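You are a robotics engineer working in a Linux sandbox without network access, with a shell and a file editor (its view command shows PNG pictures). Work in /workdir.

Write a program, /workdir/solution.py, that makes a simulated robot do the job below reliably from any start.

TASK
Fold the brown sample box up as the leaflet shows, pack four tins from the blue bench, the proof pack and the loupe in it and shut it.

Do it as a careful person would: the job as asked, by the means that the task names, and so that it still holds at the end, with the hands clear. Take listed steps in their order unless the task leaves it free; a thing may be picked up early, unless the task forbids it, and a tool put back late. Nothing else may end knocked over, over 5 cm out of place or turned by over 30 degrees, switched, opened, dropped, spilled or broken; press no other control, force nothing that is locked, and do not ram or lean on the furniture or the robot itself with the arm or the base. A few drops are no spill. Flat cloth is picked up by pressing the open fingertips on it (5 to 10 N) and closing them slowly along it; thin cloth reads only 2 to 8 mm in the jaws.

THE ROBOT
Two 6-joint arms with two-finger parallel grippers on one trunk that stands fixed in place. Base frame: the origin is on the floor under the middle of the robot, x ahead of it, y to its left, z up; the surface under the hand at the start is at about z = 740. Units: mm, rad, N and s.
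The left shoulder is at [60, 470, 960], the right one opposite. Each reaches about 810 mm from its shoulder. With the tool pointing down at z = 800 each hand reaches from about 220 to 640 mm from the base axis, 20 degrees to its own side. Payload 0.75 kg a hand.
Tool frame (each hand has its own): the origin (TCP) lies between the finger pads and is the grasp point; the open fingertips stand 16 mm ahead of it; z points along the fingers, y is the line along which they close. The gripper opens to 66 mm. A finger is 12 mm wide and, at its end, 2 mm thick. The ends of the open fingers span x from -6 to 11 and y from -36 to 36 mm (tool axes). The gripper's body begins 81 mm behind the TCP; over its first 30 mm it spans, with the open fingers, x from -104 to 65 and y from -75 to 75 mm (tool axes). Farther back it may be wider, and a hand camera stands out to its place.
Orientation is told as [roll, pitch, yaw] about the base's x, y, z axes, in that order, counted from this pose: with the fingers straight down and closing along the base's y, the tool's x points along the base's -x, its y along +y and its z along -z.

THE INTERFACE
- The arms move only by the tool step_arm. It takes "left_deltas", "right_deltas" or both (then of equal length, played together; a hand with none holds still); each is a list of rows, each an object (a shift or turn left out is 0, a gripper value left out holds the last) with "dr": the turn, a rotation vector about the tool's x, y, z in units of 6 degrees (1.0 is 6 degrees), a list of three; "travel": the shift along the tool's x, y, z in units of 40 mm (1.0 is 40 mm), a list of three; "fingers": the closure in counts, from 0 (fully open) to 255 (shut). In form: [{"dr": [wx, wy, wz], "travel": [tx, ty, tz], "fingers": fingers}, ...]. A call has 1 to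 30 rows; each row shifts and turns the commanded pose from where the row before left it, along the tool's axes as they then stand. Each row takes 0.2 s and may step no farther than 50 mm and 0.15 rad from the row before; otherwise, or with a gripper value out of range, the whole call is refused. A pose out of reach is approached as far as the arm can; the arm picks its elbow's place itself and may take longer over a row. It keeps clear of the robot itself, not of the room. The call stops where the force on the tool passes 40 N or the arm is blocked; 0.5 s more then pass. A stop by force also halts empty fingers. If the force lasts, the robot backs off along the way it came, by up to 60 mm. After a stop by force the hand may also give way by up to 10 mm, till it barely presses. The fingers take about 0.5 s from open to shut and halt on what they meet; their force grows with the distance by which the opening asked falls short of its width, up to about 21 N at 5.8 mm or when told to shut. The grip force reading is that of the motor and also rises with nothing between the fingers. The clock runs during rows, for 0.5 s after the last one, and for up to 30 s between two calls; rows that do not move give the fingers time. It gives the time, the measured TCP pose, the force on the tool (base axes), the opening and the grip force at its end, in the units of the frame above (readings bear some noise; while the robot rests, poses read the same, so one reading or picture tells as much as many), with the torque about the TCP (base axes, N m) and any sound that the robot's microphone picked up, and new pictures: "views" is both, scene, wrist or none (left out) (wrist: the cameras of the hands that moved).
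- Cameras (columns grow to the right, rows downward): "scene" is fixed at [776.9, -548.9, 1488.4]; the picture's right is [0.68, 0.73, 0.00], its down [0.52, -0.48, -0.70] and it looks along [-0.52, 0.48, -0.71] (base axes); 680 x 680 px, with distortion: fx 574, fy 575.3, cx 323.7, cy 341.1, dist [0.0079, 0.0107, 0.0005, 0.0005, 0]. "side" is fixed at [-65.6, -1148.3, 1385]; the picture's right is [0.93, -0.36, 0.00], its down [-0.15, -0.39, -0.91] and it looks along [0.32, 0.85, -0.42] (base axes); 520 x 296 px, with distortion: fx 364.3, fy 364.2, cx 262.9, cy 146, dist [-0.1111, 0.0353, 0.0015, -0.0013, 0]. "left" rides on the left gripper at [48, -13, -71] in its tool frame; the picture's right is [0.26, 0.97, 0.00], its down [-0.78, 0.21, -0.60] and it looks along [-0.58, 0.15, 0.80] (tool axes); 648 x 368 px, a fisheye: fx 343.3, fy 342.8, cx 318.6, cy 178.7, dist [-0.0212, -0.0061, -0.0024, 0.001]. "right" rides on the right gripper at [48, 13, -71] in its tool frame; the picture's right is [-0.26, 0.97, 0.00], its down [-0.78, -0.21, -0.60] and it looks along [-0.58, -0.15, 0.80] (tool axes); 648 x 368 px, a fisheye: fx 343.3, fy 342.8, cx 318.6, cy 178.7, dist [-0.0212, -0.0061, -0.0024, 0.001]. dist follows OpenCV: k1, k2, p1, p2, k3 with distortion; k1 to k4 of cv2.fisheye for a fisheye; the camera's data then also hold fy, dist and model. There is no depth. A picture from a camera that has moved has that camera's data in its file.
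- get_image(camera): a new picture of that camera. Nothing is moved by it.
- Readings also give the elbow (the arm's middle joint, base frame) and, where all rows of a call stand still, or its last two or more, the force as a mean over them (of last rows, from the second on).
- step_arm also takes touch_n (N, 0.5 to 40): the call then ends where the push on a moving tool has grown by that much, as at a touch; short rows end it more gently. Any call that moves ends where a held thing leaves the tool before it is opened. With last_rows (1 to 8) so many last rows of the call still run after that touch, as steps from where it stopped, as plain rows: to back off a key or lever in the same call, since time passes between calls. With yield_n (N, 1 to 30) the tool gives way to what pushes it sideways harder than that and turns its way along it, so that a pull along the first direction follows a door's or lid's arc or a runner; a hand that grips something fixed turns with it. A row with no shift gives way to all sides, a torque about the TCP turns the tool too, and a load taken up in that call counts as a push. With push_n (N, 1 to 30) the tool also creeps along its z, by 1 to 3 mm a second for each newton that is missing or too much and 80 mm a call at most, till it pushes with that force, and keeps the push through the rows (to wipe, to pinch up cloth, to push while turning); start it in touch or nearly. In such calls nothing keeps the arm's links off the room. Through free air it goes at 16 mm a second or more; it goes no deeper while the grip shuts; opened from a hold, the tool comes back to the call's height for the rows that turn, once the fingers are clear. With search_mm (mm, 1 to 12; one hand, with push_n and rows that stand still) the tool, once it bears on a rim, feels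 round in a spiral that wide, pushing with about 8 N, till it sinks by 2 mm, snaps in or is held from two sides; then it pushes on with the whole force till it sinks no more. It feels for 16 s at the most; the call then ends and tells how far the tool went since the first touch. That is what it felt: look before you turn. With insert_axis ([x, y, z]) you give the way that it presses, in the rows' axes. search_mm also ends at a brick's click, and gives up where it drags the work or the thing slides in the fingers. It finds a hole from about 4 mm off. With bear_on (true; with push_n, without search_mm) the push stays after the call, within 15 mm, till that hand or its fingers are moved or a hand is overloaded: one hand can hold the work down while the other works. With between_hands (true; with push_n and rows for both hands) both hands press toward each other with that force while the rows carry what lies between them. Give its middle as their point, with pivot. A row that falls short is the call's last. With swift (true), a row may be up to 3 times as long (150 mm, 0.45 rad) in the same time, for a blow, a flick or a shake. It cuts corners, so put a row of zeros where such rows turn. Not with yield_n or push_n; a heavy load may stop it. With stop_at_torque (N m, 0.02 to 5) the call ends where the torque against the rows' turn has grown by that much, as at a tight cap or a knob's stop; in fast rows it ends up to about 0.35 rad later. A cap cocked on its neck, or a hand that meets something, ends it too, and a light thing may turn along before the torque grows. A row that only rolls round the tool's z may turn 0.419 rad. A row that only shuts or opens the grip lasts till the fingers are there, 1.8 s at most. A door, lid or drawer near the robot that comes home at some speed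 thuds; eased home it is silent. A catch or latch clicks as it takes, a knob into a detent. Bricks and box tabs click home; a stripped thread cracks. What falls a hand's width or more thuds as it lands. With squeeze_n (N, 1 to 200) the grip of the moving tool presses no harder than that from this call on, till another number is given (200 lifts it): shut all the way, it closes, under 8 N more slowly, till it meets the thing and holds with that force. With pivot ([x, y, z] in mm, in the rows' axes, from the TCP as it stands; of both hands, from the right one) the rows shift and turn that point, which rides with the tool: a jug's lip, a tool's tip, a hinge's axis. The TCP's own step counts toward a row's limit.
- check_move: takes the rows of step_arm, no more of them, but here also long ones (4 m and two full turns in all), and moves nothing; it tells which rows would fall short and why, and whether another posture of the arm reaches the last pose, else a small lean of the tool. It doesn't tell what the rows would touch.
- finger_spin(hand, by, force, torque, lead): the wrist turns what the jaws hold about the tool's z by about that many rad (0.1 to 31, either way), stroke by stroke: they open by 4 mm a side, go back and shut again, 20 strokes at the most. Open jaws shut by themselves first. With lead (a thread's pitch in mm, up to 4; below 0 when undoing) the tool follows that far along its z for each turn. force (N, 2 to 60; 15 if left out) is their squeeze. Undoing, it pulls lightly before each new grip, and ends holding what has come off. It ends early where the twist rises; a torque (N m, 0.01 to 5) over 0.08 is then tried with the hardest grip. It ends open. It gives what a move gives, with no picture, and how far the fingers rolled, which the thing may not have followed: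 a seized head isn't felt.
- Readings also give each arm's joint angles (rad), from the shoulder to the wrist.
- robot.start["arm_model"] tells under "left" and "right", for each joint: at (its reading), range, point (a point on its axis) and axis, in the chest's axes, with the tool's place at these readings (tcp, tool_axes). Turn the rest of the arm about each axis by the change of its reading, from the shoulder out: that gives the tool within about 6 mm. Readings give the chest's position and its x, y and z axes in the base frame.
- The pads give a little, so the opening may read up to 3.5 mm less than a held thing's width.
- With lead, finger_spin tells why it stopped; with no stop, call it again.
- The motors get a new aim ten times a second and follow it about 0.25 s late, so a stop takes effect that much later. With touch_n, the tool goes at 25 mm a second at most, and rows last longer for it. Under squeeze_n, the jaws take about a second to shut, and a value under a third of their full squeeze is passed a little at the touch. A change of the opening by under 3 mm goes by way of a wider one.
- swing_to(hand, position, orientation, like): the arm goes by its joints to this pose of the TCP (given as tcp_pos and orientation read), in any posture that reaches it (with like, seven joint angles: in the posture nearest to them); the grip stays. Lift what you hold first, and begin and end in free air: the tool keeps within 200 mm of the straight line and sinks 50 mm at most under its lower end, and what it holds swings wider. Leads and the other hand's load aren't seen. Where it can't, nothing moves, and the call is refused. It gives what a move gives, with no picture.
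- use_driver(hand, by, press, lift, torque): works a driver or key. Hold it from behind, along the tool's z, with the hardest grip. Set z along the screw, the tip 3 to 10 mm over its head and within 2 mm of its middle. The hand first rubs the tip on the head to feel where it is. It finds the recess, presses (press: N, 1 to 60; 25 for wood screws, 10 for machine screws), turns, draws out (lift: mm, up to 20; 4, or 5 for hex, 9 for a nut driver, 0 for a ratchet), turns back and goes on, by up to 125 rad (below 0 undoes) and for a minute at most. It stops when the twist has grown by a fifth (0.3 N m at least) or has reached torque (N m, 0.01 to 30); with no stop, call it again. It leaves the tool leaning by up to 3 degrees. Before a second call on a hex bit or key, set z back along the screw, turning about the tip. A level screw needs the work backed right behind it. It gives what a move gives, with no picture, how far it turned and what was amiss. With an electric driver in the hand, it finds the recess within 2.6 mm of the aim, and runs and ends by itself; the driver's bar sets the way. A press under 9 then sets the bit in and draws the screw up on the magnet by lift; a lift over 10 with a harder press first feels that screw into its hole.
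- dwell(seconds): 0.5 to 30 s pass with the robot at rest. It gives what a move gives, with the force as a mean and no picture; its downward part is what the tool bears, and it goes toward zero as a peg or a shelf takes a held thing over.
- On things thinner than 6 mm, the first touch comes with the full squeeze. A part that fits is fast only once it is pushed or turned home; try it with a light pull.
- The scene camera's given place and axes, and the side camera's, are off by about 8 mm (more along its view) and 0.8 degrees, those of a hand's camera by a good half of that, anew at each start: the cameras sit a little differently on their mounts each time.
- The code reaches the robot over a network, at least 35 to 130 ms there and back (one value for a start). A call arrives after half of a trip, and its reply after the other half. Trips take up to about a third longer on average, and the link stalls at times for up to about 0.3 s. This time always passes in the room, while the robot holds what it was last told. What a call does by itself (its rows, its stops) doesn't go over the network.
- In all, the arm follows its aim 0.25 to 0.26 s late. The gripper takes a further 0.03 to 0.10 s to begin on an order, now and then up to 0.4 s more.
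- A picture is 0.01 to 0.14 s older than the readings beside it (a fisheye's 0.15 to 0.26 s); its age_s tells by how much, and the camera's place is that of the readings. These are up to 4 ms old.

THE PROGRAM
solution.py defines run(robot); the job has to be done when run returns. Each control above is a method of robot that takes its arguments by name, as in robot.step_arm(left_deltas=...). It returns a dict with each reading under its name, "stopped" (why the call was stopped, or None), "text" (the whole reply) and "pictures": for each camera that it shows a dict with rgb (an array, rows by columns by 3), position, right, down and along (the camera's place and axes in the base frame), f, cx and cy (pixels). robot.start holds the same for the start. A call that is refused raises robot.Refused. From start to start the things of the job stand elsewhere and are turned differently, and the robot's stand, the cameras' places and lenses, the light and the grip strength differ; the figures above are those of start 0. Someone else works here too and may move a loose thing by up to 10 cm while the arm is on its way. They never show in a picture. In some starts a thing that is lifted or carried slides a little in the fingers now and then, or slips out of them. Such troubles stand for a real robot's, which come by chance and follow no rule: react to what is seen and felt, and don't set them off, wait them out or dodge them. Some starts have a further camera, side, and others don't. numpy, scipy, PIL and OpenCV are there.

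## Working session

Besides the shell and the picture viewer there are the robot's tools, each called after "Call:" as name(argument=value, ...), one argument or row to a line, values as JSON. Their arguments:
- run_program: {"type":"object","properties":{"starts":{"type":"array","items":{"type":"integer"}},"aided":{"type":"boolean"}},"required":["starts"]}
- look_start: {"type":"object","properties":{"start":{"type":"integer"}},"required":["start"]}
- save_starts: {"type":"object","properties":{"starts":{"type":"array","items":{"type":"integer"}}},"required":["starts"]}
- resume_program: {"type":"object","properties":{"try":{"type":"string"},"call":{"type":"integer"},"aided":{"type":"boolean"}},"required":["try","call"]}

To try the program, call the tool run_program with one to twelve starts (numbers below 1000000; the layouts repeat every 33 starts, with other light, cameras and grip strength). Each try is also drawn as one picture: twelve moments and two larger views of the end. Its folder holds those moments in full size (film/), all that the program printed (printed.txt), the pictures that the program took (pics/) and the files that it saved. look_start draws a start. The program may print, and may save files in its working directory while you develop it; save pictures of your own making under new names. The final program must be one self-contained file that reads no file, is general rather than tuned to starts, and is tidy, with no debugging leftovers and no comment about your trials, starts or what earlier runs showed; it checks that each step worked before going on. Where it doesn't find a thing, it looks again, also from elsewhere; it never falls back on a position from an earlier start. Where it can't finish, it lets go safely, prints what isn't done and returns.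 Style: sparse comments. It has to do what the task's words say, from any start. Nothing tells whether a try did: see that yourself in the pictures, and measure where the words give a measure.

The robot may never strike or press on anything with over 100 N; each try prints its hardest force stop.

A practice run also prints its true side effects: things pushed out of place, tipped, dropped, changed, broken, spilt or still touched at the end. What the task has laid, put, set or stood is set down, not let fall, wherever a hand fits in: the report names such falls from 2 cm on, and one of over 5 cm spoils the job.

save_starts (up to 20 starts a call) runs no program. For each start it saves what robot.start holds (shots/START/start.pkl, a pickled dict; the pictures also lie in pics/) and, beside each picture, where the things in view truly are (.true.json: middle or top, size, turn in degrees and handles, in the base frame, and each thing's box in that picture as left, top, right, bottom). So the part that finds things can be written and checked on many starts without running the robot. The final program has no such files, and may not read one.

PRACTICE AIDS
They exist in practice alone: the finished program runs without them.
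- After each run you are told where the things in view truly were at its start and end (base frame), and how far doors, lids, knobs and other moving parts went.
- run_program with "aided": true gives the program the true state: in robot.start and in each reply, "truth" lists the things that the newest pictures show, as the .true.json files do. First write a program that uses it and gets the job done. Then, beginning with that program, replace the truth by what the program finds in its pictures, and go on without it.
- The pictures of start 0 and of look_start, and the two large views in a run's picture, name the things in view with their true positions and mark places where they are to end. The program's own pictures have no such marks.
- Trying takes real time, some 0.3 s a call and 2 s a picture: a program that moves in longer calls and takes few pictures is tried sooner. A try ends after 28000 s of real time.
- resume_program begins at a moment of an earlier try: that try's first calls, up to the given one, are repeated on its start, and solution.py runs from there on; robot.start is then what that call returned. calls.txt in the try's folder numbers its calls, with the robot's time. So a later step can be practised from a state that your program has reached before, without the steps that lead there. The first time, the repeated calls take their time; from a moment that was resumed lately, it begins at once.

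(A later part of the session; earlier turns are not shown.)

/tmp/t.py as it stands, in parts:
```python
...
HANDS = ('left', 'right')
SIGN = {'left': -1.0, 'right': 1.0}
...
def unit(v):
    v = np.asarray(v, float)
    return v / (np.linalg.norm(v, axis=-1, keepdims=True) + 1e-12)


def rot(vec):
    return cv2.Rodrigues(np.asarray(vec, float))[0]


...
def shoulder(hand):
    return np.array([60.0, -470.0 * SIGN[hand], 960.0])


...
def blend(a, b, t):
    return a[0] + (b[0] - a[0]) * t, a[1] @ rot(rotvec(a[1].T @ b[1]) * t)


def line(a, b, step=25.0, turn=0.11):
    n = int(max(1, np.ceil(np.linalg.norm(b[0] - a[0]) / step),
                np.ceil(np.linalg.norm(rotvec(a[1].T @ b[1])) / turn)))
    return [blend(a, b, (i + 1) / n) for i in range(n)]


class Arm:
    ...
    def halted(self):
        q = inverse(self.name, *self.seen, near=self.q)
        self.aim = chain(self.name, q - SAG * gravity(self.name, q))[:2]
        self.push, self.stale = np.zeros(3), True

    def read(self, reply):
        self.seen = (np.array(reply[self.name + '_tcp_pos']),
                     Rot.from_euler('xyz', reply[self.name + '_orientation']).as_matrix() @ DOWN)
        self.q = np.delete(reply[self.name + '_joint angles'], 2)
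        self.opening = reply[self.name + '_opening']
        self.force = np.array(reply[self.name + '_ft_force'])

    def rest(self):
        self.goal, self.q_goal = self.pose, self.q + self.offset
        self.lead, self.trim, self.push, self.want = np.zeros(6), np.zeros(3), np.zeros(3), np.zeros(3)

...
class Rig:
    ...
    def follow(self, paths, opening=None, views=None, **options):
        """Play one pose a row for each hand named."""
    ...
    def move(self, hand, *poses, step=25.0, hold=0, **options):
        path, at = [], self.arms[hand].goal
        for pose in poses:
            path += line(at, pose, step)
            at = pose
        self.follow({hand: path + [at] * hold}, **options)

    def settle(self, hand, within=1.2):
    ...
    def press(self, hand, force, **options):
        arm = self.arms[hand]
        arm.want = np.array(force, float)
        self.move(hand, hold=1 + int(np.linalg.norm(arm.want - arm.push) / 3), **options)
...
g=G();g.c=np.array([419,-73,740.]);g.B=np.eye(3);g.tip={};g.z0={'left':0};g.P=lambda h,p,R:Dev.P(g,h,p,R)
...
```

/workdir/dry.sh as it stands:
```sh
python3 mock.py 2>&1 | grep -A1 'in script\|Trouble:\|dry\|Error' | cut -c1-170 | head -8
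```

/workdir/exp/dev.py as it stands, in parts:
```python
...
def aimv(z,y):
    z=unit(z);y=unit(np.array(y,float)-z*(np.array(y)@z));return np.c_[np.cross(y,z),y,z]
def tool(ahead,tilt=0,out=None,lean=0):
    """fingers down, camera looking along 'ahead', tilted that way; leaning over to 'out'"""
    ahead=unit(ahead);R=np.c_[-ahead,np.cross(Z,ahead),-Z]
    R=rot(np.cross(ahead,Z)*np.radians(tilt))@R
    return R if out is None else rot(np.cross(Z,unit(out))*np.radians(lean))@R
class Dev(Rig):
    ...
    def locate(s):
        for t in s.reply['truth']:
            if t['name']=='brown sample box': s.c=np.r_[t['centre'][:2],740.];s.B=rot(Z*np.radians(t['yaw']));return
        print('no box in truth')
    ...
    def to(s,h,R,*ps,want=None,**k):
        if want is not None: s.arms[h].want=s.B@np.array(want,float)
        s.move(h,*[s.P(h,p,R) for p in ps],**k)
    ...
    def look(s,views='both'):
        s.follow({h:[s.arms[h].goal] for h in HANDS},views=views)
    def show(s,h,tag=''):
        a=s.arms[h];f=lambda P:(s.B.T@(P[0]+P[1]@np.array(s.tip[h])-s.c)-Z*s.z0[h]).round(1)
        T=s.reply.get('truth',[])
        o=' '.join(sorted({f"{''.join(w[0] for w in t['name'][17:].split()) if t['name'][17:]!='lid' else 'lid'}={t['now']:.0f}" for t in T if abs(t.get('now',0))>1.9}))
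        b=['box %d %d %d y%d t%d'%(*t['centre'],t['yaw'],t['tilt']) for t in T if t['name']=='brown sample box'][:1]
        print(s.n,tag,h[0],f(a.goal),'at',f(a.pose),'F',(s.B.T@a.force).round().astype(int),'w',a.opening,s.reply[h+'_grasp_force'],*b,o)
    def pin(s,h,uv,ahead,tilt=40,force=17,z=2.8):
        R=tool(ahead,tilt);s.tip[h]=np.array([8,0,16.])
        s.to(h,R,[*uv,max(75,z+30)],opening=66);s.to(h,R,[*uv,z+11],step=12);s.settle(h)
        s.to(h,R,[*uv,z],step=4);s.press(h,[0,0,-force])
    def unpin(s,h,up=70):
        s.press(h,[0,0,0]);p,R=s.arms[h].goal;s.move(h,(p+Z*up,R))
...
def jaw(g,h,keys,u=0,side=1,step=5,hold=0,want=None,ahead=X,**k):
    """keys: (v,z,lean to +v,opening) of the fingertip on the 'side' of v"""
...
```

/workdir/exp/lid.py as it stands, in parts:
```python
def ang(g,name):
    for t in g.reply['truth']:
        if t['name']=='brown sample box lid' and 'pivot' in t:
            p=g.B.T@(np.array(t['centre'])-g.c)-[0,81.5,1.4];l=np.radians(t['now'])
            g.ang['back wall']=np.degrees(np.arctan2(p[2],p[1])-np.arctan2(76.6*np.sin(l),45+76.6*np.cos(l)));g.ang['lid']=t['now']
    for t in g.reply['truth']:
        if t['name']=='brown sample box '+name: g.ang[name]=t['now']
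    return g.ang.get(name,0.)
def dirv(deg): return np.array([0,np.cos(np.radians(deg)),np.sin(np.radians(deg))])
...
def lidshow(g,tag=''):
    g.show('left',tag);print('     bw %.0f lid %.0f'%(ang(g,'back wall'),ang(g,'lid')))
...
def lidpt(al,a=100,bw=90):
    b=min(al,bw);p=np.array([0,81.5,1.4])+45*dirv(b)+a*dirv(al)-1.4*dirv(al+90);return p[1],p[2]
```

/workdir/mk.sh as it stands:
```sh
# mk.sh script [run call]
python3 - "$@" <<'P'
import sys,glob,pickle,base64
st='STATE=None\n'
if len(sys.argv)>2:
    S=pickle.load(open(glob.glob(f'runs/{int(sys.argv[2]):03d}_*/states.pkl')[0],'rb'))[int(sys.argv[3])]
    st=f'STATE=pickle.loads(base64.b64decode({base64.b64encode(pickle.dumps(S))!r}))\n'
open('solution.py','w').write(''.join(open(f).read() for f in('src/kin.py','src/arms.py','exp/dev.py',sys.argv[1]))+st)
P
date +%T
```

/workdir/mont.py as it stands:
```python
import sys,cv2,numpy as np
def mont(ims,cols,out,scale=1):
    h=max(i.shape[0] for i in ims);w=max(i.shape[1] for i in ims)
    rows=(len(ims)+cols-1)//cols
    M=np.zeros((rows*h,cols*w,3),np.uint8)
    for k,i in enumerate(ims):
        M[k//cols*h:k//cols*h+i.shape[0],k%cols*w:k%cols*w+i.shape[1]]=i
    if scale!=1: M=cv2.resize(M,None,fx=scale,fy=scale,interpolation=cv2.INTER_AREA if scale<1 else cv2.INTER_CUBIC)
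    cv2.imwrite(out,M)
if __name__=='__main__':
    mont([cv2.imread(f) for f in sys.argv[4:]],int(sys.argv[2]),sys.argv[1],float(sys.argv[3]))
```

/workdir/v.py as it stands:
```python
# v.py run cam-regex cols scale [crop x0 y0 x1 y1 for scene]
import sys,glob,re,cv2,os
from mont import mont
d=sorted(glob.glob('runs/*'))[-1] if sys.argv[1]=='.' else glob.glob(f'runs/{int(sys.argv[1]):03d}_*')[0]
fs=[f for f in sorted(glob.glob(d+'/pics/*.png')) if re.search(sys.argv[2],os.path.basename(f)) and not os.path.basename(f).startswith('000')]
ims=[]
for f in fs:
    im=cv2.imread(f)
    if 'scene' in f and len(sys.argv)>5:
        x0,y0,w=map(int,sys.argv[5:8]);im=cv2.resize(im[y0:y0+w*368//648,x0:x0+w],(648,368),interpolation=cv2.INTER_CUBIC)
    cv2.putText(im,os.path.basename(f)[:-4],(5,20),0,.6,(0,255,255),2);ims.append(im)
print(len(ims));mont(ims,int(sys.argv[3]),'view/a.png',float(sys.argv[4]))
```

View /workdir/view/a.png

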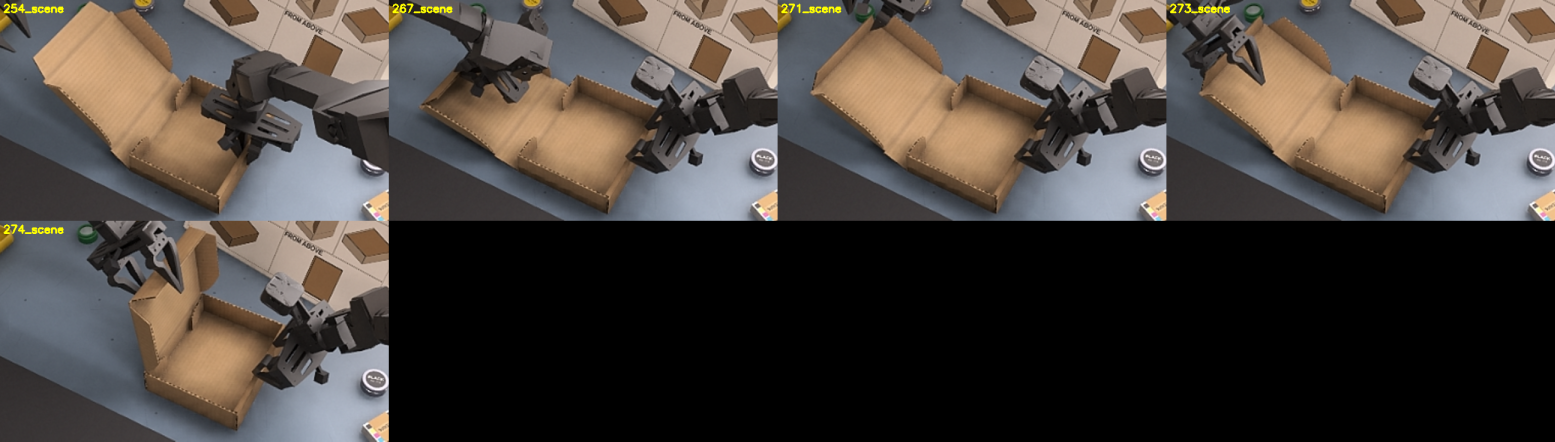

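```bash
cd /workdir; cat exp/lid.py > exp/e22.py; cat >> exp/e22.py <<'E'
def script(g):
    h='left';g.locate();b=36
    jaw(g,h,[(270,225,20,66),(*lidpt(b-4,190),45,66)],u=-35,step=25)
    jaw(g,h,[(*lidpt(b-4,125),45,66)],u=-35,step=15,views='scene');lidshow(g)
    jaw(g,h,[(*lidpt(a,125),45,66) for a in(55,70,85,100,115,130,140)],u=-35,step=12,views='both');lidshow(g,140)
    jaw(g,h,[(*lidpt(142,120),50,0)],u=-35,step=6)
    for a in(155,162,168,174,181):
        jaw(g,h,[(*lidpt(a,105),40,0)],u=-35,step=5,views='both');lidshow(g,a)
E
sh mk.sh exp/e22.py 37 220; sh dry.sh
```

```text
23:26:24
dry run ok, calls 9
```

Call:
resume_program(
  try="037_start24",
  call=220,
  aided=true,
)

```text
start 24: the program ran to its end; ended at 473 s after 9 calls; force stops 0; side effects: ink box roll is still touched; picture: runs/038_start24/film.png
truly, at the start (base frame, mm): brown sample box middle [358.0, -62.0, 741.0], turned -2.0 degrees; tin middle [462.0, -279.0, 749.0], turned -76.0 degrees; brown sample box inside top [358.0, -60.0, 743.0], turned -2.0 degrees; tin middle [549.0, -331.0, 749.0], turned 8.0 degrees; tin middle [270.0, 390.0, 749.0], turned 169.0 degrees; tin middle [610.0, 250.0, 749.0], turned -110.0 degrees; proof pack middle [386.0, -320.0, 749.0], turned 150.0 degrees; loupe middle [537.0, 337.0, 749.0], turned 175.0 degrees; brown sample box inner wall middle [353.0, -217.0, 741.0], turned to 0.0 degrees (shut 90.0, open 0.0); brown sample box wall top middle [354.0, -192.0, 741.0], turned to -0.0 degrees (shut 90.0, open 0.0); brown sample box front wall middle [355.0, -166.0, 741.0], turned to -0.0 degrees (shut 90.0, open 0.0); brown sample box lid middle [363.0, 141.0, 741.0], turned to 0.0 degrees (shut 90.0, open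 0.0); brown sample box left lid wing middle [254.0, 147.0, 741.0], turned to 0.0 degrees (shut 90.0, open 0.0); brown sample box back wall middle [360.0, 42.0, 741.0], turned to -0.0 degrees (shut 90.0, open 0.0); brown sample box right front ear middle [474.0, -172.0, 741.0], turned to -0.0 degrees (shut 90.0, open 0.0); brown sample box left back ear middle [242.0, 45.0, 741.0], turned to 0.0 degrees (shut 90.0, open 0.0)
truly, at the end (base frame, mm): brown sample box middle [360.0, -17.0, 742.0], turned 0.0 degrees; tin middle [462.0, -280.0, 749.0], turned -76.0 degrees; tin middle [549.0, -331.0, 749.0], turned 8.0 degrees; tin middle [270.0, 390.0, 749.0], turned 169.0 degrees; tin middle [610.0, 250.0, 749.0], turned -110.0 degrees; proof pack middle [386.0, -320.0, 749.0], turned 150.0 degrees; loupe middle [537.0, 337.0, 749.0], turned 175.0 degrees; brown sample box wall top middle [359.0, -96.0, 787.0], turned to 90.1 degrees (shut 90.0, open 0.0); brown sample box front wall middle [359.0, -99.0, 764.0], turned to 89.4 degrees (shut 90.0, open 0.0); brown sample box inner wall middle [359.0, -92.0, 764.0], turned to 89.0 degrees (shut 90.0, open 0.0); brown sample box left side middle [264.0, -17.0, 764.0], turned to 91.2 degrees (shut 90.0, open 0.0); brown sample box left front ear middle [292.0, -95.0, 763.0], turned to 89.6 degrees (shut 90.0, open 0.0); brown sample box left back ear middle [290.0, 61.0, 764.0], turned to 89.9 degrees (shut 90.0, open 0.0); brown sample box right side middle [456.0, -18.0, 764.0], turned to 91.3 degrees (shut 90.0, open 0.0); brown sample box back wall middle [360.0, 86.0, 749.0], turned to 19.9 degrees (shut 90.0, open 0.0); brown sample box right back ear middle [431.0, 61.0, 764.0], turned to 89.2 degrees (shut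 90.0, open 0.0)
truly, parts that move: brown sample box inner wall turns from 90 (shut) to 0 (open) degrees: 0 at the start, 0 to 89.4 on the way, 89 at the end; brown sample box wall top turns from 90 (shut) to 0 (open) degrees: -0 at the start, -0 to 91.3 on the way, 90.1 at the end; brown sample box front wall turns from 90 (shut) to 0 (open) degrees: -0 at the start, -0 to 90 on the way, 89.4 at the end; brown sample box lid turns from 90 (shut) to 0 (open) degrees: 0 at the start, -2.3 to 0.1 on the way, -0.3 at the end; brown sample box left lid wing turns from 90 (shut) to 0 (open) degrees: 0 at the start, 0 to 78.4 on the way, 78.4 at the end; brown sample box back wall turns from 90 (shut) to 0 (open) degrees: -0 at the start, -0 to 19.9 on the way, 19.9 at the end; brown sample box right front ear turns from 90 (shut) to 0 (open) degrees: -0 at the start, -0 to -0 on the way, -0 at the end; brown sample box left back ear turns from 90 (shut) to 0 (open) degrees: 0 at the start, 0 to 89.9 on the way, 89.9 at the end
222  l [-35.  226.4  90.3] at [-32.  230.2  89.6] F [-5  5  5] w 66.0 0.8 box 360 -17 741 y0 t0 fw=89 iw=89 lf=131 llw=78 ls=91 rs=91 wt=90
     bw 21 lid -0
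223 140 l [-35.  -13.4 127.8] at [-34.4 -11.6 125.1] F [-5  8  2] w 66.0 0.1 box 360 -17 742 y0 t0 fw=89 iw=89 lbe=90 lfe=90 ls=91 rbe=89 rs=91 wt=90
     bw 21 lid -0
225 155 l [-35.  -13.1  92. ] at [-33.8 -11.1  90. ] F [-6  7  2] w 0.0 25.0 box 360 -17 742 y0 t0 bw=20 fw=89 iw=89 lbe=90 lfe=90 ls=91 rs=91 wt=90
     bw 20 lid -0
226 162 l [-35.  -17.9  80.2] at [-33.2 -15.7  77.6] F [-5  7  4] w 0.0 25.3 box 360 -17 742 y0 t0 bw=20 fw=89 iw=89 lbe=90 lfe=90 ls=91 rs=91 wt=90
     bw 20 lid -0
227 168 l [-35.  -20.9  69.6] at [-34.3 -19.3  67.3] F [-4  8  4] w 0.0 25.4 box 360 -17 742 y0 t0 bw=20 fw=89 iw=89 lbe=90 lfe=90 ls=91 rs=91 wt=90
     bw 20 lid -0
228 174 l [-35.  -22.8  58.8] at [-33.5 -20.6  56.4] F [-4  8  4] w 0.0 24.5 box 360 -17 742 y0 t0 bw=20 fw=89 iw=89 lbe=90 lfe=90 ls=91 rs=91 wt=90
     bw 20 lid -0
229 181 l [-35.  -23.5  46. ] at [-34.2 -22.6  44.2] F [-4  6  5] w 0.0 25.3 box 360 -17 742 y0 t0 bw=20 fw=89 iw=89 lbe=90 lfe=90 ls=91 rs=91 wt=90
     bw 20 lid -0
```

```bash
cd /workdir && python3 v.py . 'scene' 4 .6 180 290 300
```

```text
8
```

View /workdir/view/a.png

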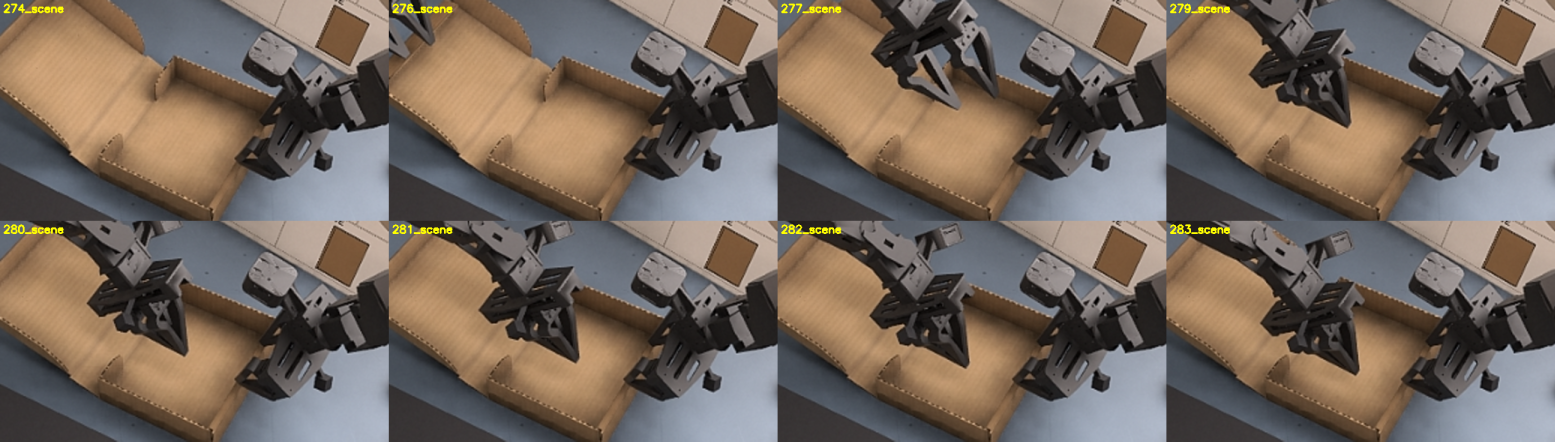

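```bash
cd /workdir && sed -i 's/g.locate();b=36/g.locate();b=25/' exp/e22.py; sed -i 's/(270,225,20,66)/(300,200,20,66)/; s/for a in(55,70,85/for a in(40,55,70,85/' exp/e22.py; sh mk.sh exp/e22.py 37 220; sh dry.sh
```

```text
23:29:25
dry run ok, calls 9
```

Call:
resume_program(
  try="037_start24",
  call=220,
  aided=true,
)

```text
start 24: the program ran to its end; ended at 469 s after 5 calls; force stops 1, the hardest at 40 N; side effects: ink box roll is still touched; ink box lid is still touched; picture: runs/039_start24/film.png
truly, at the start (base frame, mm): brown sample box middle [358.0, -62.0, 741.0], turned -2.0 degrees; tin middle [462.0, -279.0, 749.0], turned -76.0 degrees; brown sample box inside top [358.0, -60.0, 743.0], turned -2.0 degrees; tin middle [549.0, -331.0, 749.0], turned 8.0 degrees; tin middle [270.0, 390.0, 749.0], turned 169.0 degrees; tin middle [610.0, 250.0, 749.0], turned -110.0 degrees; proof pack middle [386.0, -320.0, 749.0], turned 150.0 degrees; loupe middle [537.0, 337.0, 749.0], turned 175.0 degrees; brown sample box inner wall middle [353.0, -217.0, 741.0], turned to 0.0 degrees (shut 90.0, open 0.0); brown sample box wall top middle [354.0, -192.0, 741.0], turned to -0.0 degrees (shut 90.0, open 0.0); brown sample box front wall middle [355.0, -166.0, 741.0], turned to -0.0 degrees (shut 90.0, open 0.0); brown sample box lid middle [363.0, 141.0, 741.0], turned to 0.0 degrees (shut 90.0, open 0.0); brown sample box left lid wing middle [254.0, 147.0, 741.0], turned to 0.0 degrees (shut 90.0, open 0.0); brown sample box back wall middle [360.0, 42.0, 741.0], turned to -0.0 degrees (shut 90.0, open 0.0); brown sample box right front ear middle [474.0, -172.0, 741.0], turned to -0.0 degrees (shut 90.0, open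 0.0); brown sample box left back ear middle [242.0, 45.0, 741.0], turned to 0.0 degrees (shut 90.0, open 0.0)
truly, at the end (base frame, mm): brown sample box middle [363.0, -16.0, 754.0], turned 0.0 degrees; tin middle [462.0, -280.0, 749.0], turned -76.0 degrees; brown sample box inside top [363.0, -15.0, 756.0], turned 0.0 degrees; tin middle [549.0, -331.0, 749.0], turned 8.0 degrees; tin middle [270.0, 390.0, 749.0], turned 169.0 degrees; tin middle [610.0, 250.0, 749.0], turned -110.0 degrees; proof pack middle [386.0, -320.0, 749.0], turned 150.0 degrees; loupe middle [537.0, 337.0, 749.0], turned 175.0 degrees; brown sample box wall top middle [362.0, -101.0, 786.0], turned to 89.2 degrees (shut 90.0, open 0.0); brown sample box front wall middle [362.0, -101.0, 764.0], turned to 89.4 degrees (shut 90.0, open 0.0); brown sample box inner wall middle [362.0, -94.0, 765.0], turned to 89.9 degrees (shut 90.0, open 0.0); brown sample box lid middle [363.0, -4.0, 858.0], turned to 42.0 degrees (shut 90.0, open 0.0); brown sample box lid flap middle [363.0, -78.0, 894.0], turned to 75.5 degrees (shut 90.0, open 0.0); brown sample box left lid wing middle [266.0, -16.0, 847.0], turned to 73.7 degrees (shut 90.0, open 0.0); brown sample box right side middle [459.0, -20.0, 776.0], turned to 90.8 degrees (shut 90.0, open 0.0); brown sample box right lid wing middle [462.0, -16.0, 848.0], turned to 64.1 degrees (shut 90.0, open 0.0)
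truly, parts that move: brown sample box inner wall turns from 90 (shut) to 0 (open) degrees: 0 at the start, 0 to 89.9 on the way, 89.9 at the end; brown sample box wall top turns from 90 (shut) to 0 (open) degrees: -0 at the start, -0 to 90.5 on the way, 89.2 at the end; brown sample box front wall turns from 90 (shut) to 0 (open) degrees: -0 at the start, -0 to 90.6 on the way, 89.4 at the end; brown sample box lid turns from 90 (shut) to 0 (open) degrees: 0 at the start, -0.1 to 42.9 on the way, 42 at the end; brown sample box left lid wing turns from 90 (shut) to 0 (open) degrees: 0 at the start, 0 to 78.4 on the way, 73.7 at the end; brown sample box back wall turns from 90 (shut) to 0 (open) degrees: -0 at the start, -0 to -0 on the way, -0 at the end; brown sample box right front ear turns from 90 (shut) to 0 (open) degrees: -0 at the start, -0 to -0 on the way, -0 at the end; brown sample box left back ear turns from 90 (shut) to 0 (open) degrees: 0 at the start, 0 to 0 on the way, 0 at the end
222  l [-35.  240.7  61. ] at [-35.4 241.2  59.9] F [-5  2  4] w 66.0 0.1 box 360 -17 742 y0 t0 fw=89 iw=89 lf=76 llw=78 ls=91 rs=91 wt=90
     bw 27 lid -0
223 140 l [-35.  -13.4 127.8] at [-33.4 -13.5 136.3] F [-7 15 13] w 65.3 0.1 box 360 -17 747 y0 t4 fw=91 iw=89 lf=76 lid=43 llw=78 rlw=69 rs=91 wt=90
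     bw 92 lid 43
EXC Trouble('stopped in row 6 (left hand): the force on the tool passed its limit at 40 N (the readings are from after the stop); the commanded pose is now the measured one') [323, 407, 320, 206]
225  l [-35.  -13.1  92. ] at [-30.3 -24.1 143.1] F [ 0 -1  3] w 0.0 0.0 box 363 -16 754 y0 t9 fw=89 iw=90 lf=76 lid=42 llw=74 rlw=64 rs=91 wt=89
225  r [  9.6 -80.4  48.2] at [ 12.9 -85.6  47.1] F [1 0 1] w 66.0 0.1 box 363 -16 754 y0 t9 fw=89 iw=90 lf=76 lid=42 llw=74 rlw=64 rs=91 wt=89
```

```bash
cd /workdir && python3 v.py . 'scene' 4 .6 180 290 300
```

```text
4
```

View /workdir/view/a.png

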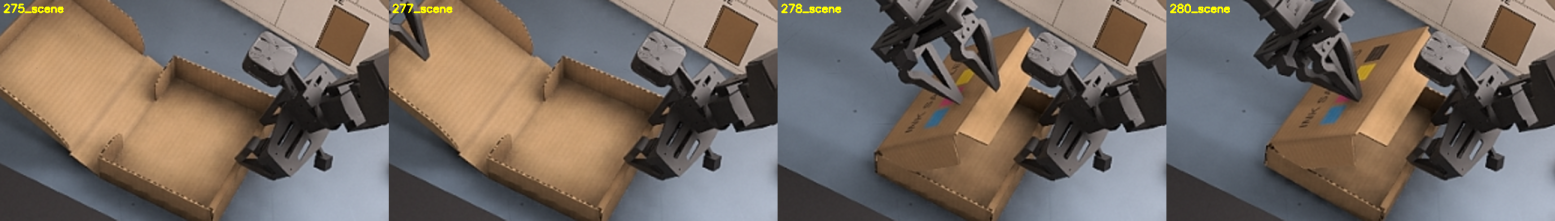

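```bash
cd /workdir; cat >> exp/lid.py <<'E'
def corner(g,h,al,beta,uA,a,swing,dip,ysign,lift=0):
    """tip A on the lid at (uA,a); the other tip lies 'swing' degrees round from the front towards +u, 'dip' under the lid"""
    d,N=dirv(al),dirv(al-90);sw,dp=np.radians([swing,dip]);b=(d*np.cos(sw)+X*np.sin(sw))*np.cos(dp)-N*np.sin(dp)
    z=-dirv(beta);R=aimv(z-b*(z@b),-b*ysign)
    g.tip[h]=np.array([2.5,33*ysign,16.])
    return g.P(h,np.array([uA,81.5,46.4])+a*d+(1.4+lift+6*abs(R[:,0]@N))*N,R)
def both(g,keys,step=6,hold=0,**k):
    P={h:[] for h in HANDS};at={h:g.arms[h].goal for h in HANDS}
    for key in keys:
        n=max(len(line(at[h],p,step)) for h,p in zip(HANDS,key))
        for h,p in zip(HANDS,key): P[h]+=[blend(at[h],p,(i+1)/n) for i in range(n)];at[h]=p
    g.follow({h:P[h]+[at[h]]*hold for h in HANDS},**k)
E
cat exp/lid.py > exp/e23.py; cat >> exp/e23.py <<'E'
def script(g):
    h,r=HANDS;g.locate()
    jaw(g,h,[(*lidpt(40,125),45,66)],u=-10,step=12)
    jaw(g,h,[(*lidpt(a,125),45,66) for a in(55,70,85,100,115,126)],u=38,step=12);g.locate()
    L=lambda al,inset,a=105,sw=90,dip=20:corner(g,h,al,al-85,31.5-inset,a,sw,dip,1)
    Q=lambda al,inset,lift=2:corner(g,r,al,np.interp(al,[126,152],[85,100]),-31.5+inset,105,-90,20,-1,lift)
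    g.move(h,L(126,-7,125,0,-8),L(126,-7,120,45,-8),L(126,-12,110,90,-8),L(126,-12),views='scene');lidshow(g,'L')
    g.press(r,[0,0,0]);g.to(r,tool(Y,40),[0,-120,75]);g.to(r,tool(Y,10),[-70,-120,190]);g.move(r,Q(126,-12,50));g.move(r,Q(126,-12),step=10,views='scene');g.show(r);g.locate()
    g.arms[h].want=-3*X;g.arms[r].want=3*X
    both(g,[(L(126,4),Q(126,4))],hold=1,views='scene');lidshow(g,'in');g.show(r)
    both(g,[(L(a,4),Q(a,4)) for a in(135,144,153)],views='scene');lidshow(g,'down');g.show(r)
    g.arms[h].want=0*X;g.arms[r].want=0*X
    both(g,[(L(153,-10),Q(153,-10))]);g.move(r,Q(153,-10,60));g.locate()
    g.move(h,corner(g,h,153,68,41.5,105,90,20,1,25),step=5,views='scene');lidshow(g,'free')
E
sh mk.sh exp/e23.py 39 222; sh dry.sh
```

```text
23:31:55
  File "solution.py", line 422, in script
    both(g,[(L(a,4),Q(a,4)) for a in(135,144,153)],views='scene');lidshow(g,'down');g.show(r)
--
<run_path>.Trouble: out of the left arm's reach: [424. -26. 840.], None

--
AssertionError: Traceback (most recent call last):
  File "solution.py", line 323, in run
```

```bash
cd /workdir && sed -i 's/corner(g,h,al,al-85,/corner(g,h,al,np.interp(al,[126,153],[41,50]),/; s/a=105,sw=90/a=95,sw=90/; s/corner(g,h,153,68,41.5,105/corner(g,h,153,50,41.5,95/' exp/e23.py; sh mk.sh exp/e23.py 39 222; sh dry.sh
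```

```text
23:32:01
dry run ok, calls 13
```

Call:
resume_program(
  try="039_start24",
  call=222,
  aided=true,
)

```text
start 24: the program ran to its end; ended at 479 s after 8 calls; force stops 0; side effects: ink box lid is still touched; picture: runs/040_start24/film.png
truly, at the start (base frame, mm): brown sample box middle [358.0, -62.0, 741.0], turned -2.0 degrees; tin middle [462.0, -279.0, 749.0], turned -76.0 degrees; brown sample box inside top [358.0, -60.0, 743.0], turned -2.0 degrees; tin middle [549.0, -331.0, 749.0], turned 8.0 degrees; tin middle [270.0, 390.0, 749.0], turned 169.0 degrees; tin middle [610.0, 250.0, 749.0], turned -110.0 degrees; proof pack middle [386.0, -320.0, 749.0], turned 150.0 degrees; loupe middle [537.0, 337.0, 749.0], turned 175.0 degrees; brown sample box inner wall middle [353.0, -217.0, 741.0], turned to 0.0 degrees (shut 90.0, open 0.0); brown sample box wall top middle [354.0, -192.0, 741.0], turned to -0.0 degrees (shut 90.0, open 0.0); brown sample box front wall middle [355.0, -166.0, 741.0], turned to -0.0 degrees (shut 90.0, open 0.0); brown sample box lid middle [363.0, 141.0, 741.0], turned to 0.0 degrees (shut 90.0, open 0.0); brown sample box left lid wing middle [254.0, 147.0, 741.0], turned to 0.0 degrees (shut 90.0, open 0.0); brown sample box back wall middle [360.0, 42.0, 741.0], turned to -0.0 degrees (shut 90.0, open 0.0); brown sample box right front ear middle [474.0, -172.0, 741.0], turned to -0.0 degrees (shut 90.0, open 0.0); brown sample box left back ear middle [242.0, 45.0, 741.0], turned to 0.0 degrees (shut 90.0, open 0.0)
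truly, at the end (base frame, mm): brown sample box middle [299.0, -133.0, 741.0], turned -26.0 degrees; tin middle [462.0, -280.0, 749.0], turned -76.0 degrees; brown sample box inside top [300.0, -132.0, 743.0], turned -26.0 degrees; tin middle [549.0, -331.0, 749.0], turned 8.0 degrees; tin middle [270.0, 390.0, 749.0], turned 169.0 degrees; tin middle [610.0, 250.0, 749.0], turned -110.0 degrees; proof pack middle [386.0, -320.0, 749.0], turned 150.0 degrees; loupe middle [537.0, 337.0, 749.0], turned 175.0 degrees; brown sample box left lid wing middle [278.0, 39.0, 848.0], turned to 78.3 degrees (shut 90.0, open 0.0); brown sample box right lid wing middle [452.0, -46.0, 847.0], turned to 68.9 degrees (shut 90.0, open 0.0); brown sample box lid flap middle [383.0, 36.0, 913.0], turned to 74.6 degrees (shut 90.0, open 0.0); brown sample box lid middle [369.0, 8.0, 836.0], turned to 12.1 degrees (shut 90.0, open 0.0); brown sample box left back ear middle [271.0, -32.0, 763.0], turned to 90.0 degrees (shut 90.0, open 0.0); brown sample box back wall middle [343.0, -45.0, 757.0], turned to 43.6 degrees (shut 90.0, open 0.0); brown sample box right back ear middle [397.0, -94.0, 763.0], turned to 88.9 degrees (shut 90.0, open 0.0); brown sample box left side middle [213.0, -90.0, 764.0], turned to 91.2 degrees (shut 90.0, open 0.0)
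truly, parts that move: brown sample box inner wall turns from 90 (shut) to 0 (open) degrees: 0 at the start, 0 to 89 on the way, 89 at the end; brown sample box wall top turns from 90 (shut) to 0 (open) degrees: -0 at the start, -0 to 90.1 on the way, 90.1 at the end; brown sample box front wall turns from 90 (shut) to 0 (open) degrees: -0 at the start, -0 to 89.4 on the way, 89.4 at the end; brown sample box lid turns from 90 (shut) to 0 (open) degrees: 0 at the start, -0.1 to 31.2 on the way, 12.1 at the end; brown sample box left lid wing turns from 90 (shut) to 0 (open) degrees: 0 at the start, 0 to 78.4 on the way, 78.3 at the end; brown sample box back wall turns from 90 (shut) to 0 (open) degrees: -0 at the start, -0 to 50.3 on the way, 43.6 at the end; brown sample box right front ear turns from 90 (shut) to 0 (open) degrees: -0 at the start, -0 to -0 on the way, -0 at the end; brown sample box left back ear turns from 90 (shut) to 0 (open) degrees: 0 at the start, 0 to 90 on the way, 90 at the end
225 L l [ 43.5  27.2 124.4] at [ 45.2  29.2 122.9] F [-12   9   3] w 66.0 0.5 box 360 -17 742 y0 t0 fw=89 iw=89 lf=75 lid=31 rbe=90 rlw=69 rs=91 wt=90
     bw 91 lid 31
230  r [-43.5  26.1 135.9] at [-43.2  27.4 136.1] F [ 5 15 -4] w 66.0 0.0 box 299 -133 741 y-26 t0 bw=44 lbe=90 lf=75 lid=12 llw=78 ls=91 rbe=89 rlw=69
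EXC Trouble("out of the left arm's reach: [405. -60. 867.], [0.74457736 1.22776771 0.38547602 0.89680426 1.49253958 1.83950224]") [323, 421, 411, 190, 153]
230  l [ 28.6 105.8 124.4] at [ 32.5 179.6 120.8] F [-7  2  2] w 66.0 0.1 box 299 -133 741 y-26 t0 bw=44 lbe=90 lf=75 lid=12 llw=78 ls=91 rbe=89 rlw=69
230  r [-46.5 135.4 135.9] at [-46.9 136.6 136.1] F [-2 16 -4] w 66.0 0.0 box 299 -133 741 y-26 t0 bw=44 lbe=90 lf=75 lid=12 llw=78 ls=91 rbe=89 rlw=69
```

```bash
cd /workdir && python3 v.py . 'scene' 3 .7 160 240 360
```

```text
3
```

View /workdir/view/a.png

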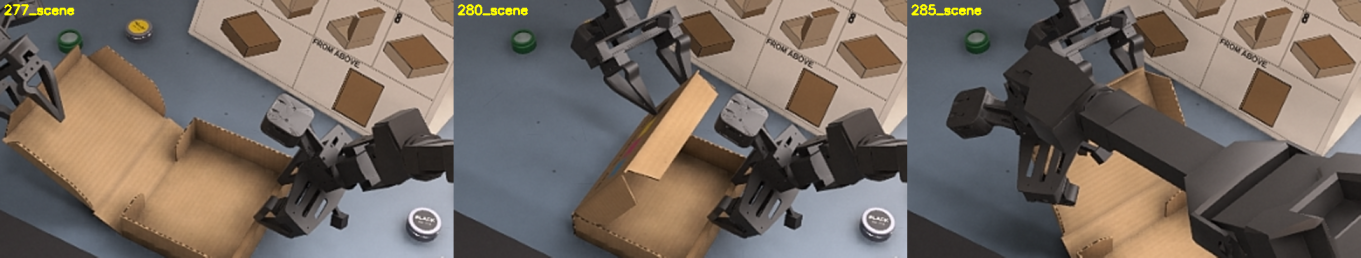

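```bash
cd /workdir; cat >> exp/lid.py <<'E'
def pack(g,h,xy,uv,yaw=None,width=43):
    a=g.arms[h];xy=np.r_[xy,0.];r=xy-shoulder(h)*[1,1,0]
    ahead=unit(r)
    if yaw is not None: ahead=rot(Z*np.radians(yaw))@X;ahead*=np.sign(ahead@r)
    tilt=np.degrees(np.arcsin(np.clip((np.linalg.norm(r)-545)/216,0,1)))
    R=tool(ahead,tilt);at=lambda p,R,z:(p*[1,1,0]+Z*(740+g.z0[h]+z)-R@[2.5,0,11],R)
    g.move(h,at(xy,R,170),opening=66);g.move(h,at(xy,R,35));g.settle(h);g.move(h,at(xy,R,11),step=10);g.move(h,opening=0,hold=3);print('grip',a.opening)
    to=g.c+g.B@np.r_[uv,0.];Q=tool(g.B@X if yaw is not None else g.B@[1,SIGN[h],0],tilt)
    g.move(h,at(xy,R,100),at(xy*.7+to*.3-X*30,R,190 if h=='left' else 100),at(to-X*20,Q,130),at(to,Q,70));g.move(h,at(to,Q,30),step=12);g.settle(h);g.move(h,at(to,Q,13),step=6,hold=1);g.move(h,opening=width+8,hold=3);g.move(h,at(to,Q,70),step=12);g.move(h,at(to-X*20,Q,150))
E
cat exp/lid.py > exp/e24.py; cat >> exp/e24.py <<'E'
def script(g):
    h,r=HANDS;g.locate();g.unpin(r,60);g.to(h,tool(X),[0,230,230])
    pack(g,r,[386,-320],[0,-26],150,40);pack(g,r,[462,-280],[55,-23]);pack(g,r,[549,-331],[-55,-23])
    g.to(r,tool(Y,30),[0,-200,130],opening=66,views='scene');g.locate()
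    pack(g,h,[537,337],[0,28],width=40);pack(g,h,[610,250],[53,28]);g.to(h,tool([1,-.5,0]),[0,200,220]);pack(g,h,[270,390],[-53,28])
    g.to(h,tool(X),[0,230,230],views='scene');g.locate()
    g.pin('right',[10,-78.2],Y,40,12,48.2);g.look();lidshow(g)
    b=ang(g,'back wall')
    jaw(g,h,[(300,200,20,66),(*lidpt(b-6,190),45,66)],u=-10,step=25)
    jaw(g,h,[(*lidpt(b-6,125),45,66)],u=-10,step=15,views='scene');lidshow(g)
E
sh mk.sh exp/e24.py 37 220; sh dry.sh
```

```text
23:33:57
dry run ok, calls 112
```

Call:
resume_program(
  try="037_start24",
  call=220,
  aided=true,
)

```text
start 24: the program ran to its end; ended at 587 s after 81 calls; force stops 0; side effects: ink blue was dropped, not set down; tin was let fall 14 cm into its place; picture: runs/041_start24/film.png
truly, at the start (base frame, mm): brown sample box middle [358.0, -62.0, 741.0], turned -2.0 degrees; tin middle [462.0, -279.0, 749.0], turned -76.0 degrees; brown sample box inside top [358.0, -60.0, 743.0], turned -2.0 degrees; tin middle [549.0, -331.0, 749.0], turned 8.0 degrees; tin middle [270.0, 390.0, 749.0], turned 169.0 degrees; tin middle [610.0, 250.0, 749.0], turned -110.0 degrees; proof pack middle [386.0, -320.0, 749.0], turned 150.0 degrees; loupe middle [537.0, 337.0, 749.0], turned 175.0 degrees; brown sample box inner wall middle [353.0, -217.0, 741.0], turned to 0.0 degrees (shut 90.0, open 0.0); brown sample box wall top middle [354.0, -192.0, 741.0], turned to -0.0 degrees (shut 90.0, open 0.0); brown sample box front wall middle [355.0, -166.0, 741.0], turned to -0.0 degrees (shut 90.0, open 0.0); brown sample box lid middle [363.0, 141.0, 741.0], turned to 0.0 degrees (shut 90.0, open 0.0); brown sample box left lid wing middle [254.0, 147.0, 741.0], turned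 to 0.0 degrees (shut 90.0, open 0.0); brown sample box back wall middle [360.0, 42.0, 741.0], turned to -0.0 degrees (shut 90.0, open 0.0); brown sample box right front ear middle [474.0, -172.0, 741.0], turned to -0.0 degrees (shut 90.0, open 0.0); brown sample box left back ear middle [242.0, 45.0, 741.0], turned to 0.0 degrees (shut 90.0, open 0.0)
truly, at the end (base frame, mm): brown sample box middle [364.0, -19.0, 741.0], turned 0.0 degrees; tin middle [416.0, -42.0, 752.0], turned -56.0 degrees; brown sample box inside top [364.0, -18.0, 743.0], turned 0.0 degrees; tin middle [307.0, -41.0, 752.0], turned 36.0 degrees; tin middle [422.0, 9.0, 752.0], turned -133.0 degrees; tin middle [286.0, 420.0, 749.0], turned 160.0 degrees; proof pack middle [367.0, -52.0, 752.0], turned -178.0 degrees; loupe middle [369.0, 8.0, 752.0], turned 144.0 degrees; brown sample box lid flap middle [365.0, 242.0, 836.0], turned to 75.5 degrees (shut 90.0, open 0.0); brown sample box left lid wing middle [269.0, 171.0, 805.0], turned to 78.3 degrees (shut 90.0, open 0.0); brown sample box wall top middle [363.0, -98.0, 787.0], turned to 90.0 degrees (shut 90.0, open 0.0); brown sample box front wall middle [363.0, -101.0, 764.0], turned to 89.4 degrees (shut 90.0, open 0.0); brown sample box inner wall middle [363.0, -94.0, 764.0], turned to 89.1 degrees (shut 90.0, open 0.0); brown sample box lid middle [364.0, 175.0, 789.0], turned to -0.8 degrees (shut 90.0, open 0.0); brown sample box left side middle [267.0, -19.0, 764.0], turned to 89.1 degrees (shut 90.0, open 0.0); brown sample box right side middle [460.0, -20.0, 764.0], turned to 90.9 degrees (shut 90.0, open 0.0)
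truly, parts that move: brown sample box inner wall turns from 90 (shut) to 0 (open) degrees: 0 at the start, 0 to 89.1 on the way, 89.1 at the end; brown sample box wall top turns from 90 (shut) to 0 (open) degrees: -0 at the start, -0 to 90.1 on the way, 90 at the end; brown sample box front wall turns from 90 (shut) to 0 (open) degrees: -0 at the start, -0 to 89.4 on the way, 89.4 at the end; brown sample box lid turns from 90 (shut) to 0 (open) degrees: 0 at the start, -0.8 to 0 on the way, -0.8 at the end; brown sample box left lid wing turns from 90 (shut) to 0 (open) degrees: 0 at the start, 0 to 78.4 on the way, 78.3 at the end; brown sample box back wall turns from 90 (shut) to 0 (open) degrees: -0 at the start, -0 to 24.5 on the way, 23.3 at the end; brown sample box right front ear turns from 90 (shut) to 0 (open) degrees: -0 at the start, -0 to -0 on the way, -0 at the end; brown sample box left back ear turns from 90 (shut) to 0 (open) degrees: 0 at the start, 0 to 89.9 on the way, 89.9 at the end
grip 38.8
grip 41.1
grip 41.1
grip 37.7
grip 41.1
grip 41.1
300 SOUND ['thud']
(left the tool)
EXC Refused('row 1 steps farther than a row can; nothing moved') [323, 425, 420, 215, 196, 67, 53]
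300  l [-53.  28.  65.] at [-105.5  264.3  178.9] F [ 5 -6 -1] w 0.0 24.5 box 364 -19 741 y0 t0 fw=89 iw=89 lf=76 llw=78 ls=89 rs=91 wt=90
300  r [  -4. -198.  130.] at [  -5.9 -196.7  129.5] F [1 0 0] w 66.0 0.0 box 364 -19 741 y0 t0 fw=89 iw=89 lf=76 llw=78 ls=89 rs=91 wt=90
```

```bash
cd /workdir && python3 v.py . 'scene' 3 .7 100 240 460
```

```text
2
```

View /workdir/view/a.png

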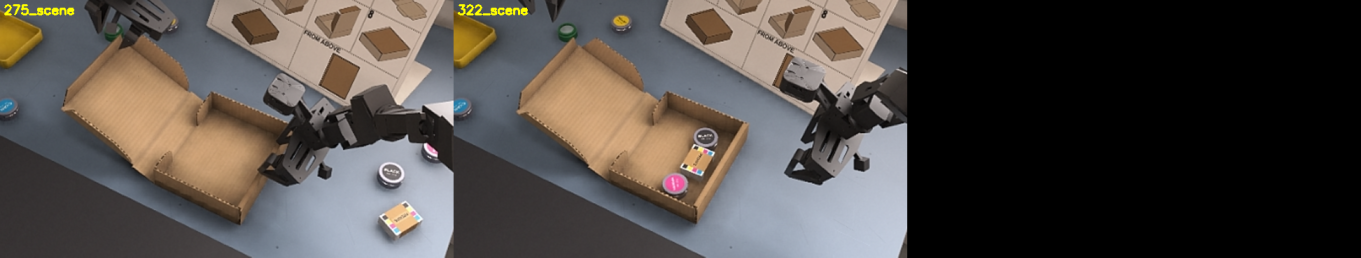

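```bash
cd /workdir; python3 - <<'E'
s=open('exp/lid.py').read();t=open('exp/e23.py').read();t=t[t.index('def script'):]
t=t.replace("h,r=HANDS;g.locate()\n","""h,r=HANDS;g.locate()
    for a in g.arms.values(): a.halted();a.rest()
    g.to(h,tool(X),[0,260,230],opening=66);b=24
    g.pin('right',[10,-78.2],Y,40,12,48.2)
    jaw(g,h,[(300,200,20,66),(*lidpt(b-5,190),45,66)],u=-10,step=25)
    jaw(g,h,[(*lidpt(b-5,125),45,66)],u=-10,step=15)
""").replace('126','131').replace('(135,144,153)','(138,146,153)')
open('exp/e25.py','w').write(s+t)
E
sh mk.sh exp/e25.py 41 300; sh dry.sh
```

```text
23:37:38
  File "solution.py", line 424, in script
    g.to(h,tool(X),[0,260,230],opening=66);b=24
--
TypeError: 'NoneType' object is not subscriptable

--
AssertionError: Traceback (most recent call last):
  File "solution.py", line 323, in run
```

Call:
resume_program(
  try="041_start24",
  call=300,
  aided=true,
)

```text
start 24: the program ran to its end; ended at 628 s after 22 calls; force stops 0; side effects: ink blue was dropped, not set down; tin was let fall 7 cm into its place; picture: runs/042_start24/film.png
truly, at the start (base frame, mm): brown sample box middle [358.0, -62.0, 741.0], turned -2.0 degrees; tin middle [462.0, -279.0, 749.0], turned -76.0 degrees; brown sample box inside top [358.0, -60.0, 743.0], turned -2.0 degrees; tin middle [549.0, -331.0, 749.0], turned 8.0 degrees; tin middle [270.0, 390.0, 749.0], turned 169.0 degrees; tin middle [610.0, 250.0, 749.0], turned -110.0 degrees; proof pack middle [386.0, -320.0, 749.0], turned 150.0 degrees; loupe middle [537.0, 337.0, 749.0], turned 175.0 degrees; brown sample box inner wall middle [353.0, -217.0, 741.0], turned to 0.0 degrees (shut 90.0, open 0.0); brown sample box wall top middle [354.0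, -192.0, 741.0], turned to -0.0 degrees (shut 90.0, open 0.0); brown sample box front wall middle [355.0, -166.0, 741.0], turned to -0.0 degrees (shut 90.0, open 0.0); brown sample box lid middle [363.0, 141.0, 741.0], turned to 0.0 degrees (shut 90.0, open 0.0); brown sample box left lid wing middle [254.0, 147.0, 741.0], turned to 0.0 degrees (shut 90.0, open 0.0); brown sample box back wall middle [360.0, 42.0, 741.0], turned to -0.0 degrees (shut 90.0, open 0.0); brown sample box right front ear middle [474.0, -172.0, 741.0], turned to -0.0 degrees (shut 90.0, open 0.0); brown sample box left back ear middle [242.0, 45.0, 741.0], turned to 0.0 degrees (shut 90.0, open 0.0)
truly, at the end (base frame, mm): brown sample box middle [347.0, -23.0, 741.0], turned 10.0 degrees; tin middle [404.0, -36.0, 752.0], turned -45.0 degrees; brown sample box inside top [346.0, -22.0, 743.0], turned 10.0 degrees; tin middle [294.0, -57.0, 752.0], turned 47.0 degrees; tin middle [400.0, 14.0, 752.0], turned -123.0 degrees; tin middle [256.0, 426.0, 749.0], turned 176.0 degrees; proof pack middle [357.0, -54.0, 752.0], turned -165.0 degrees; loupe middle [347.0, 4.0, 752.0], turned 156.0 degrees; brown sample box right back ear middle [402.0, 68.0, 764.0], turned to 86.1 degrees (shut 90.0, open 0.0); brown sample box right lid wing middle [409.0, 182.0, 803.0], turned to 69.1 degrees (shut 90.0, open 0.0); brown sample box back wall middle [328.0, 78.0, 750.0], turned to 22.5 degrees (shut 90.0, open 0.0); brown sample box right side middle [441.0, -6.0, 764.0], turned to 90.8 degrees (shut 90.0, open 0.0); brown sample box lid middle [312.0, 168.0, 787.0], turned to -1.1 degrees (shut 90.0, open 0.0); brown sample box left side middle [252.0, -40.0, 764.0], turned to 90.1 degrees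 (shut 90.0, open 0.0); brown sample box left back ear middle [263.0, 41.0, 764.0], turned to 89.9 degrees (shut 90.0, open 0.0); brown sample box wall top middle [360.0, -101.0, 787.0], turned to 90.1 degrees (shut 90.0, open 0.0)
truly, parts that move: brown sample box inner wall turns from 90 (shut) to 0 (open) degrees: 0 at the start, 0 to 89.1 on the way, 89 at the end; brown sample box wall top turns from 90 (shut) to 0 (open) degrees: -0 at the start, -0 to 90.1 on the way, 90.1 at the end; brown sample box front wall turns from 90 (shut) to 0 (open) degrees: -0 at the start, -0 to 89.8 on the way, 89.3 at the end; brown sample box lid turns from 90 (shut) to 0 (open) degrees: 0 at the start, -1.2 to 0 on the way, -1.1 at the end; brown sample box left lid wing turns from 90 (shut) to 0 (open) degrees: 0 at the start, 0 to 78.4 on the way, 78.3 at the end; brown sample box back wall turns from 90 (shut) to 0 (open) degrees: -0 at the start, -0 to 26.2 on the way, 22.5 at the end; brown sample box right front ear turns from 90 (shut) to 0 (open) degrees: -0 at the start, -0 to -0 on the way, -0 at the end; brown sample box left back ear turns from 90 (shut) to 0 (open) degrees: 0 at the start, 0 to 89.9 on the way, 89.9 at the end
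312 L l [ 43.5  20.2 119. ] at [ 54.4 115.6  72.9] F [-10   4   4] w 66.0 0.0 box 354 -15 741 y4 t0 bw=21 fw=89 iw=89 rbe=86 rlw=69 rs=91 wt=90
     bw 21 lid -1
317  r [-43.5  18.2 130.5] at [-42.9  19.2 133.3] F [ 5 16 -3] w 66.0 0.2 box 354 -15 741 y4 t0 bw=21 lbe=90 ls=90 rbe=86 rlw=69 rs=91 wt=90
318 in l [ 27.5  20.2 119. ] at [ 28.1 106.9  76.8] F [11 -6 -6] w 66.0 0.0 box 349 -17 741 y8 t0 bw=21 lbe=90 ls=90 rbe=86 rlw=69 rs=91 wt=90
     bw 21 lid -1
318  r [-27.5  18.2 130.5] at [-10.9   9.9 133.4] F [ 7 16 -2] w 66.0 0.1 box 349 -17 741 y8 t0 bw=21 lbe=90 ls=90 rbe=86 rlw=69 rs=91 wt=90
319 down l [27.5 -1.9 92. ] at [27.8 84.2 46.7] F [-7  6  4] w 66.0 0.2 box 347 -23 741 y10 t0 bw=22 fw=89 iw=89 lbe=90 ls=90 rbe=86 rlw=69 rs=91 wt=90
     bw 22 lid -1
319  r [-27.5  -8.9 100.2] at [-12.6 -16.  104. ] F [ 6 11 -4] w 66.0 0.0 box 347 -23 741 y10 t0 bw=22 fw=89 iw=89 lbe=90 ls=90 rbe=86 rlw=69 rs=91 wt=90
322 free l [ 41.5   9.5 114.3] at [69.  99.9 72.4] F [11 -8 -6] w 66.0 0.1 box 347 -23 741 y10 t0 bw=22 lbe=90 ls=90 rbe=86 rlw=69 rs=91 wt=90
     bw 22 lid -1
```

```bash
cd /workdir && python3 v.py . 'scene' 3 .7 160 240 360
```

```text
5
```

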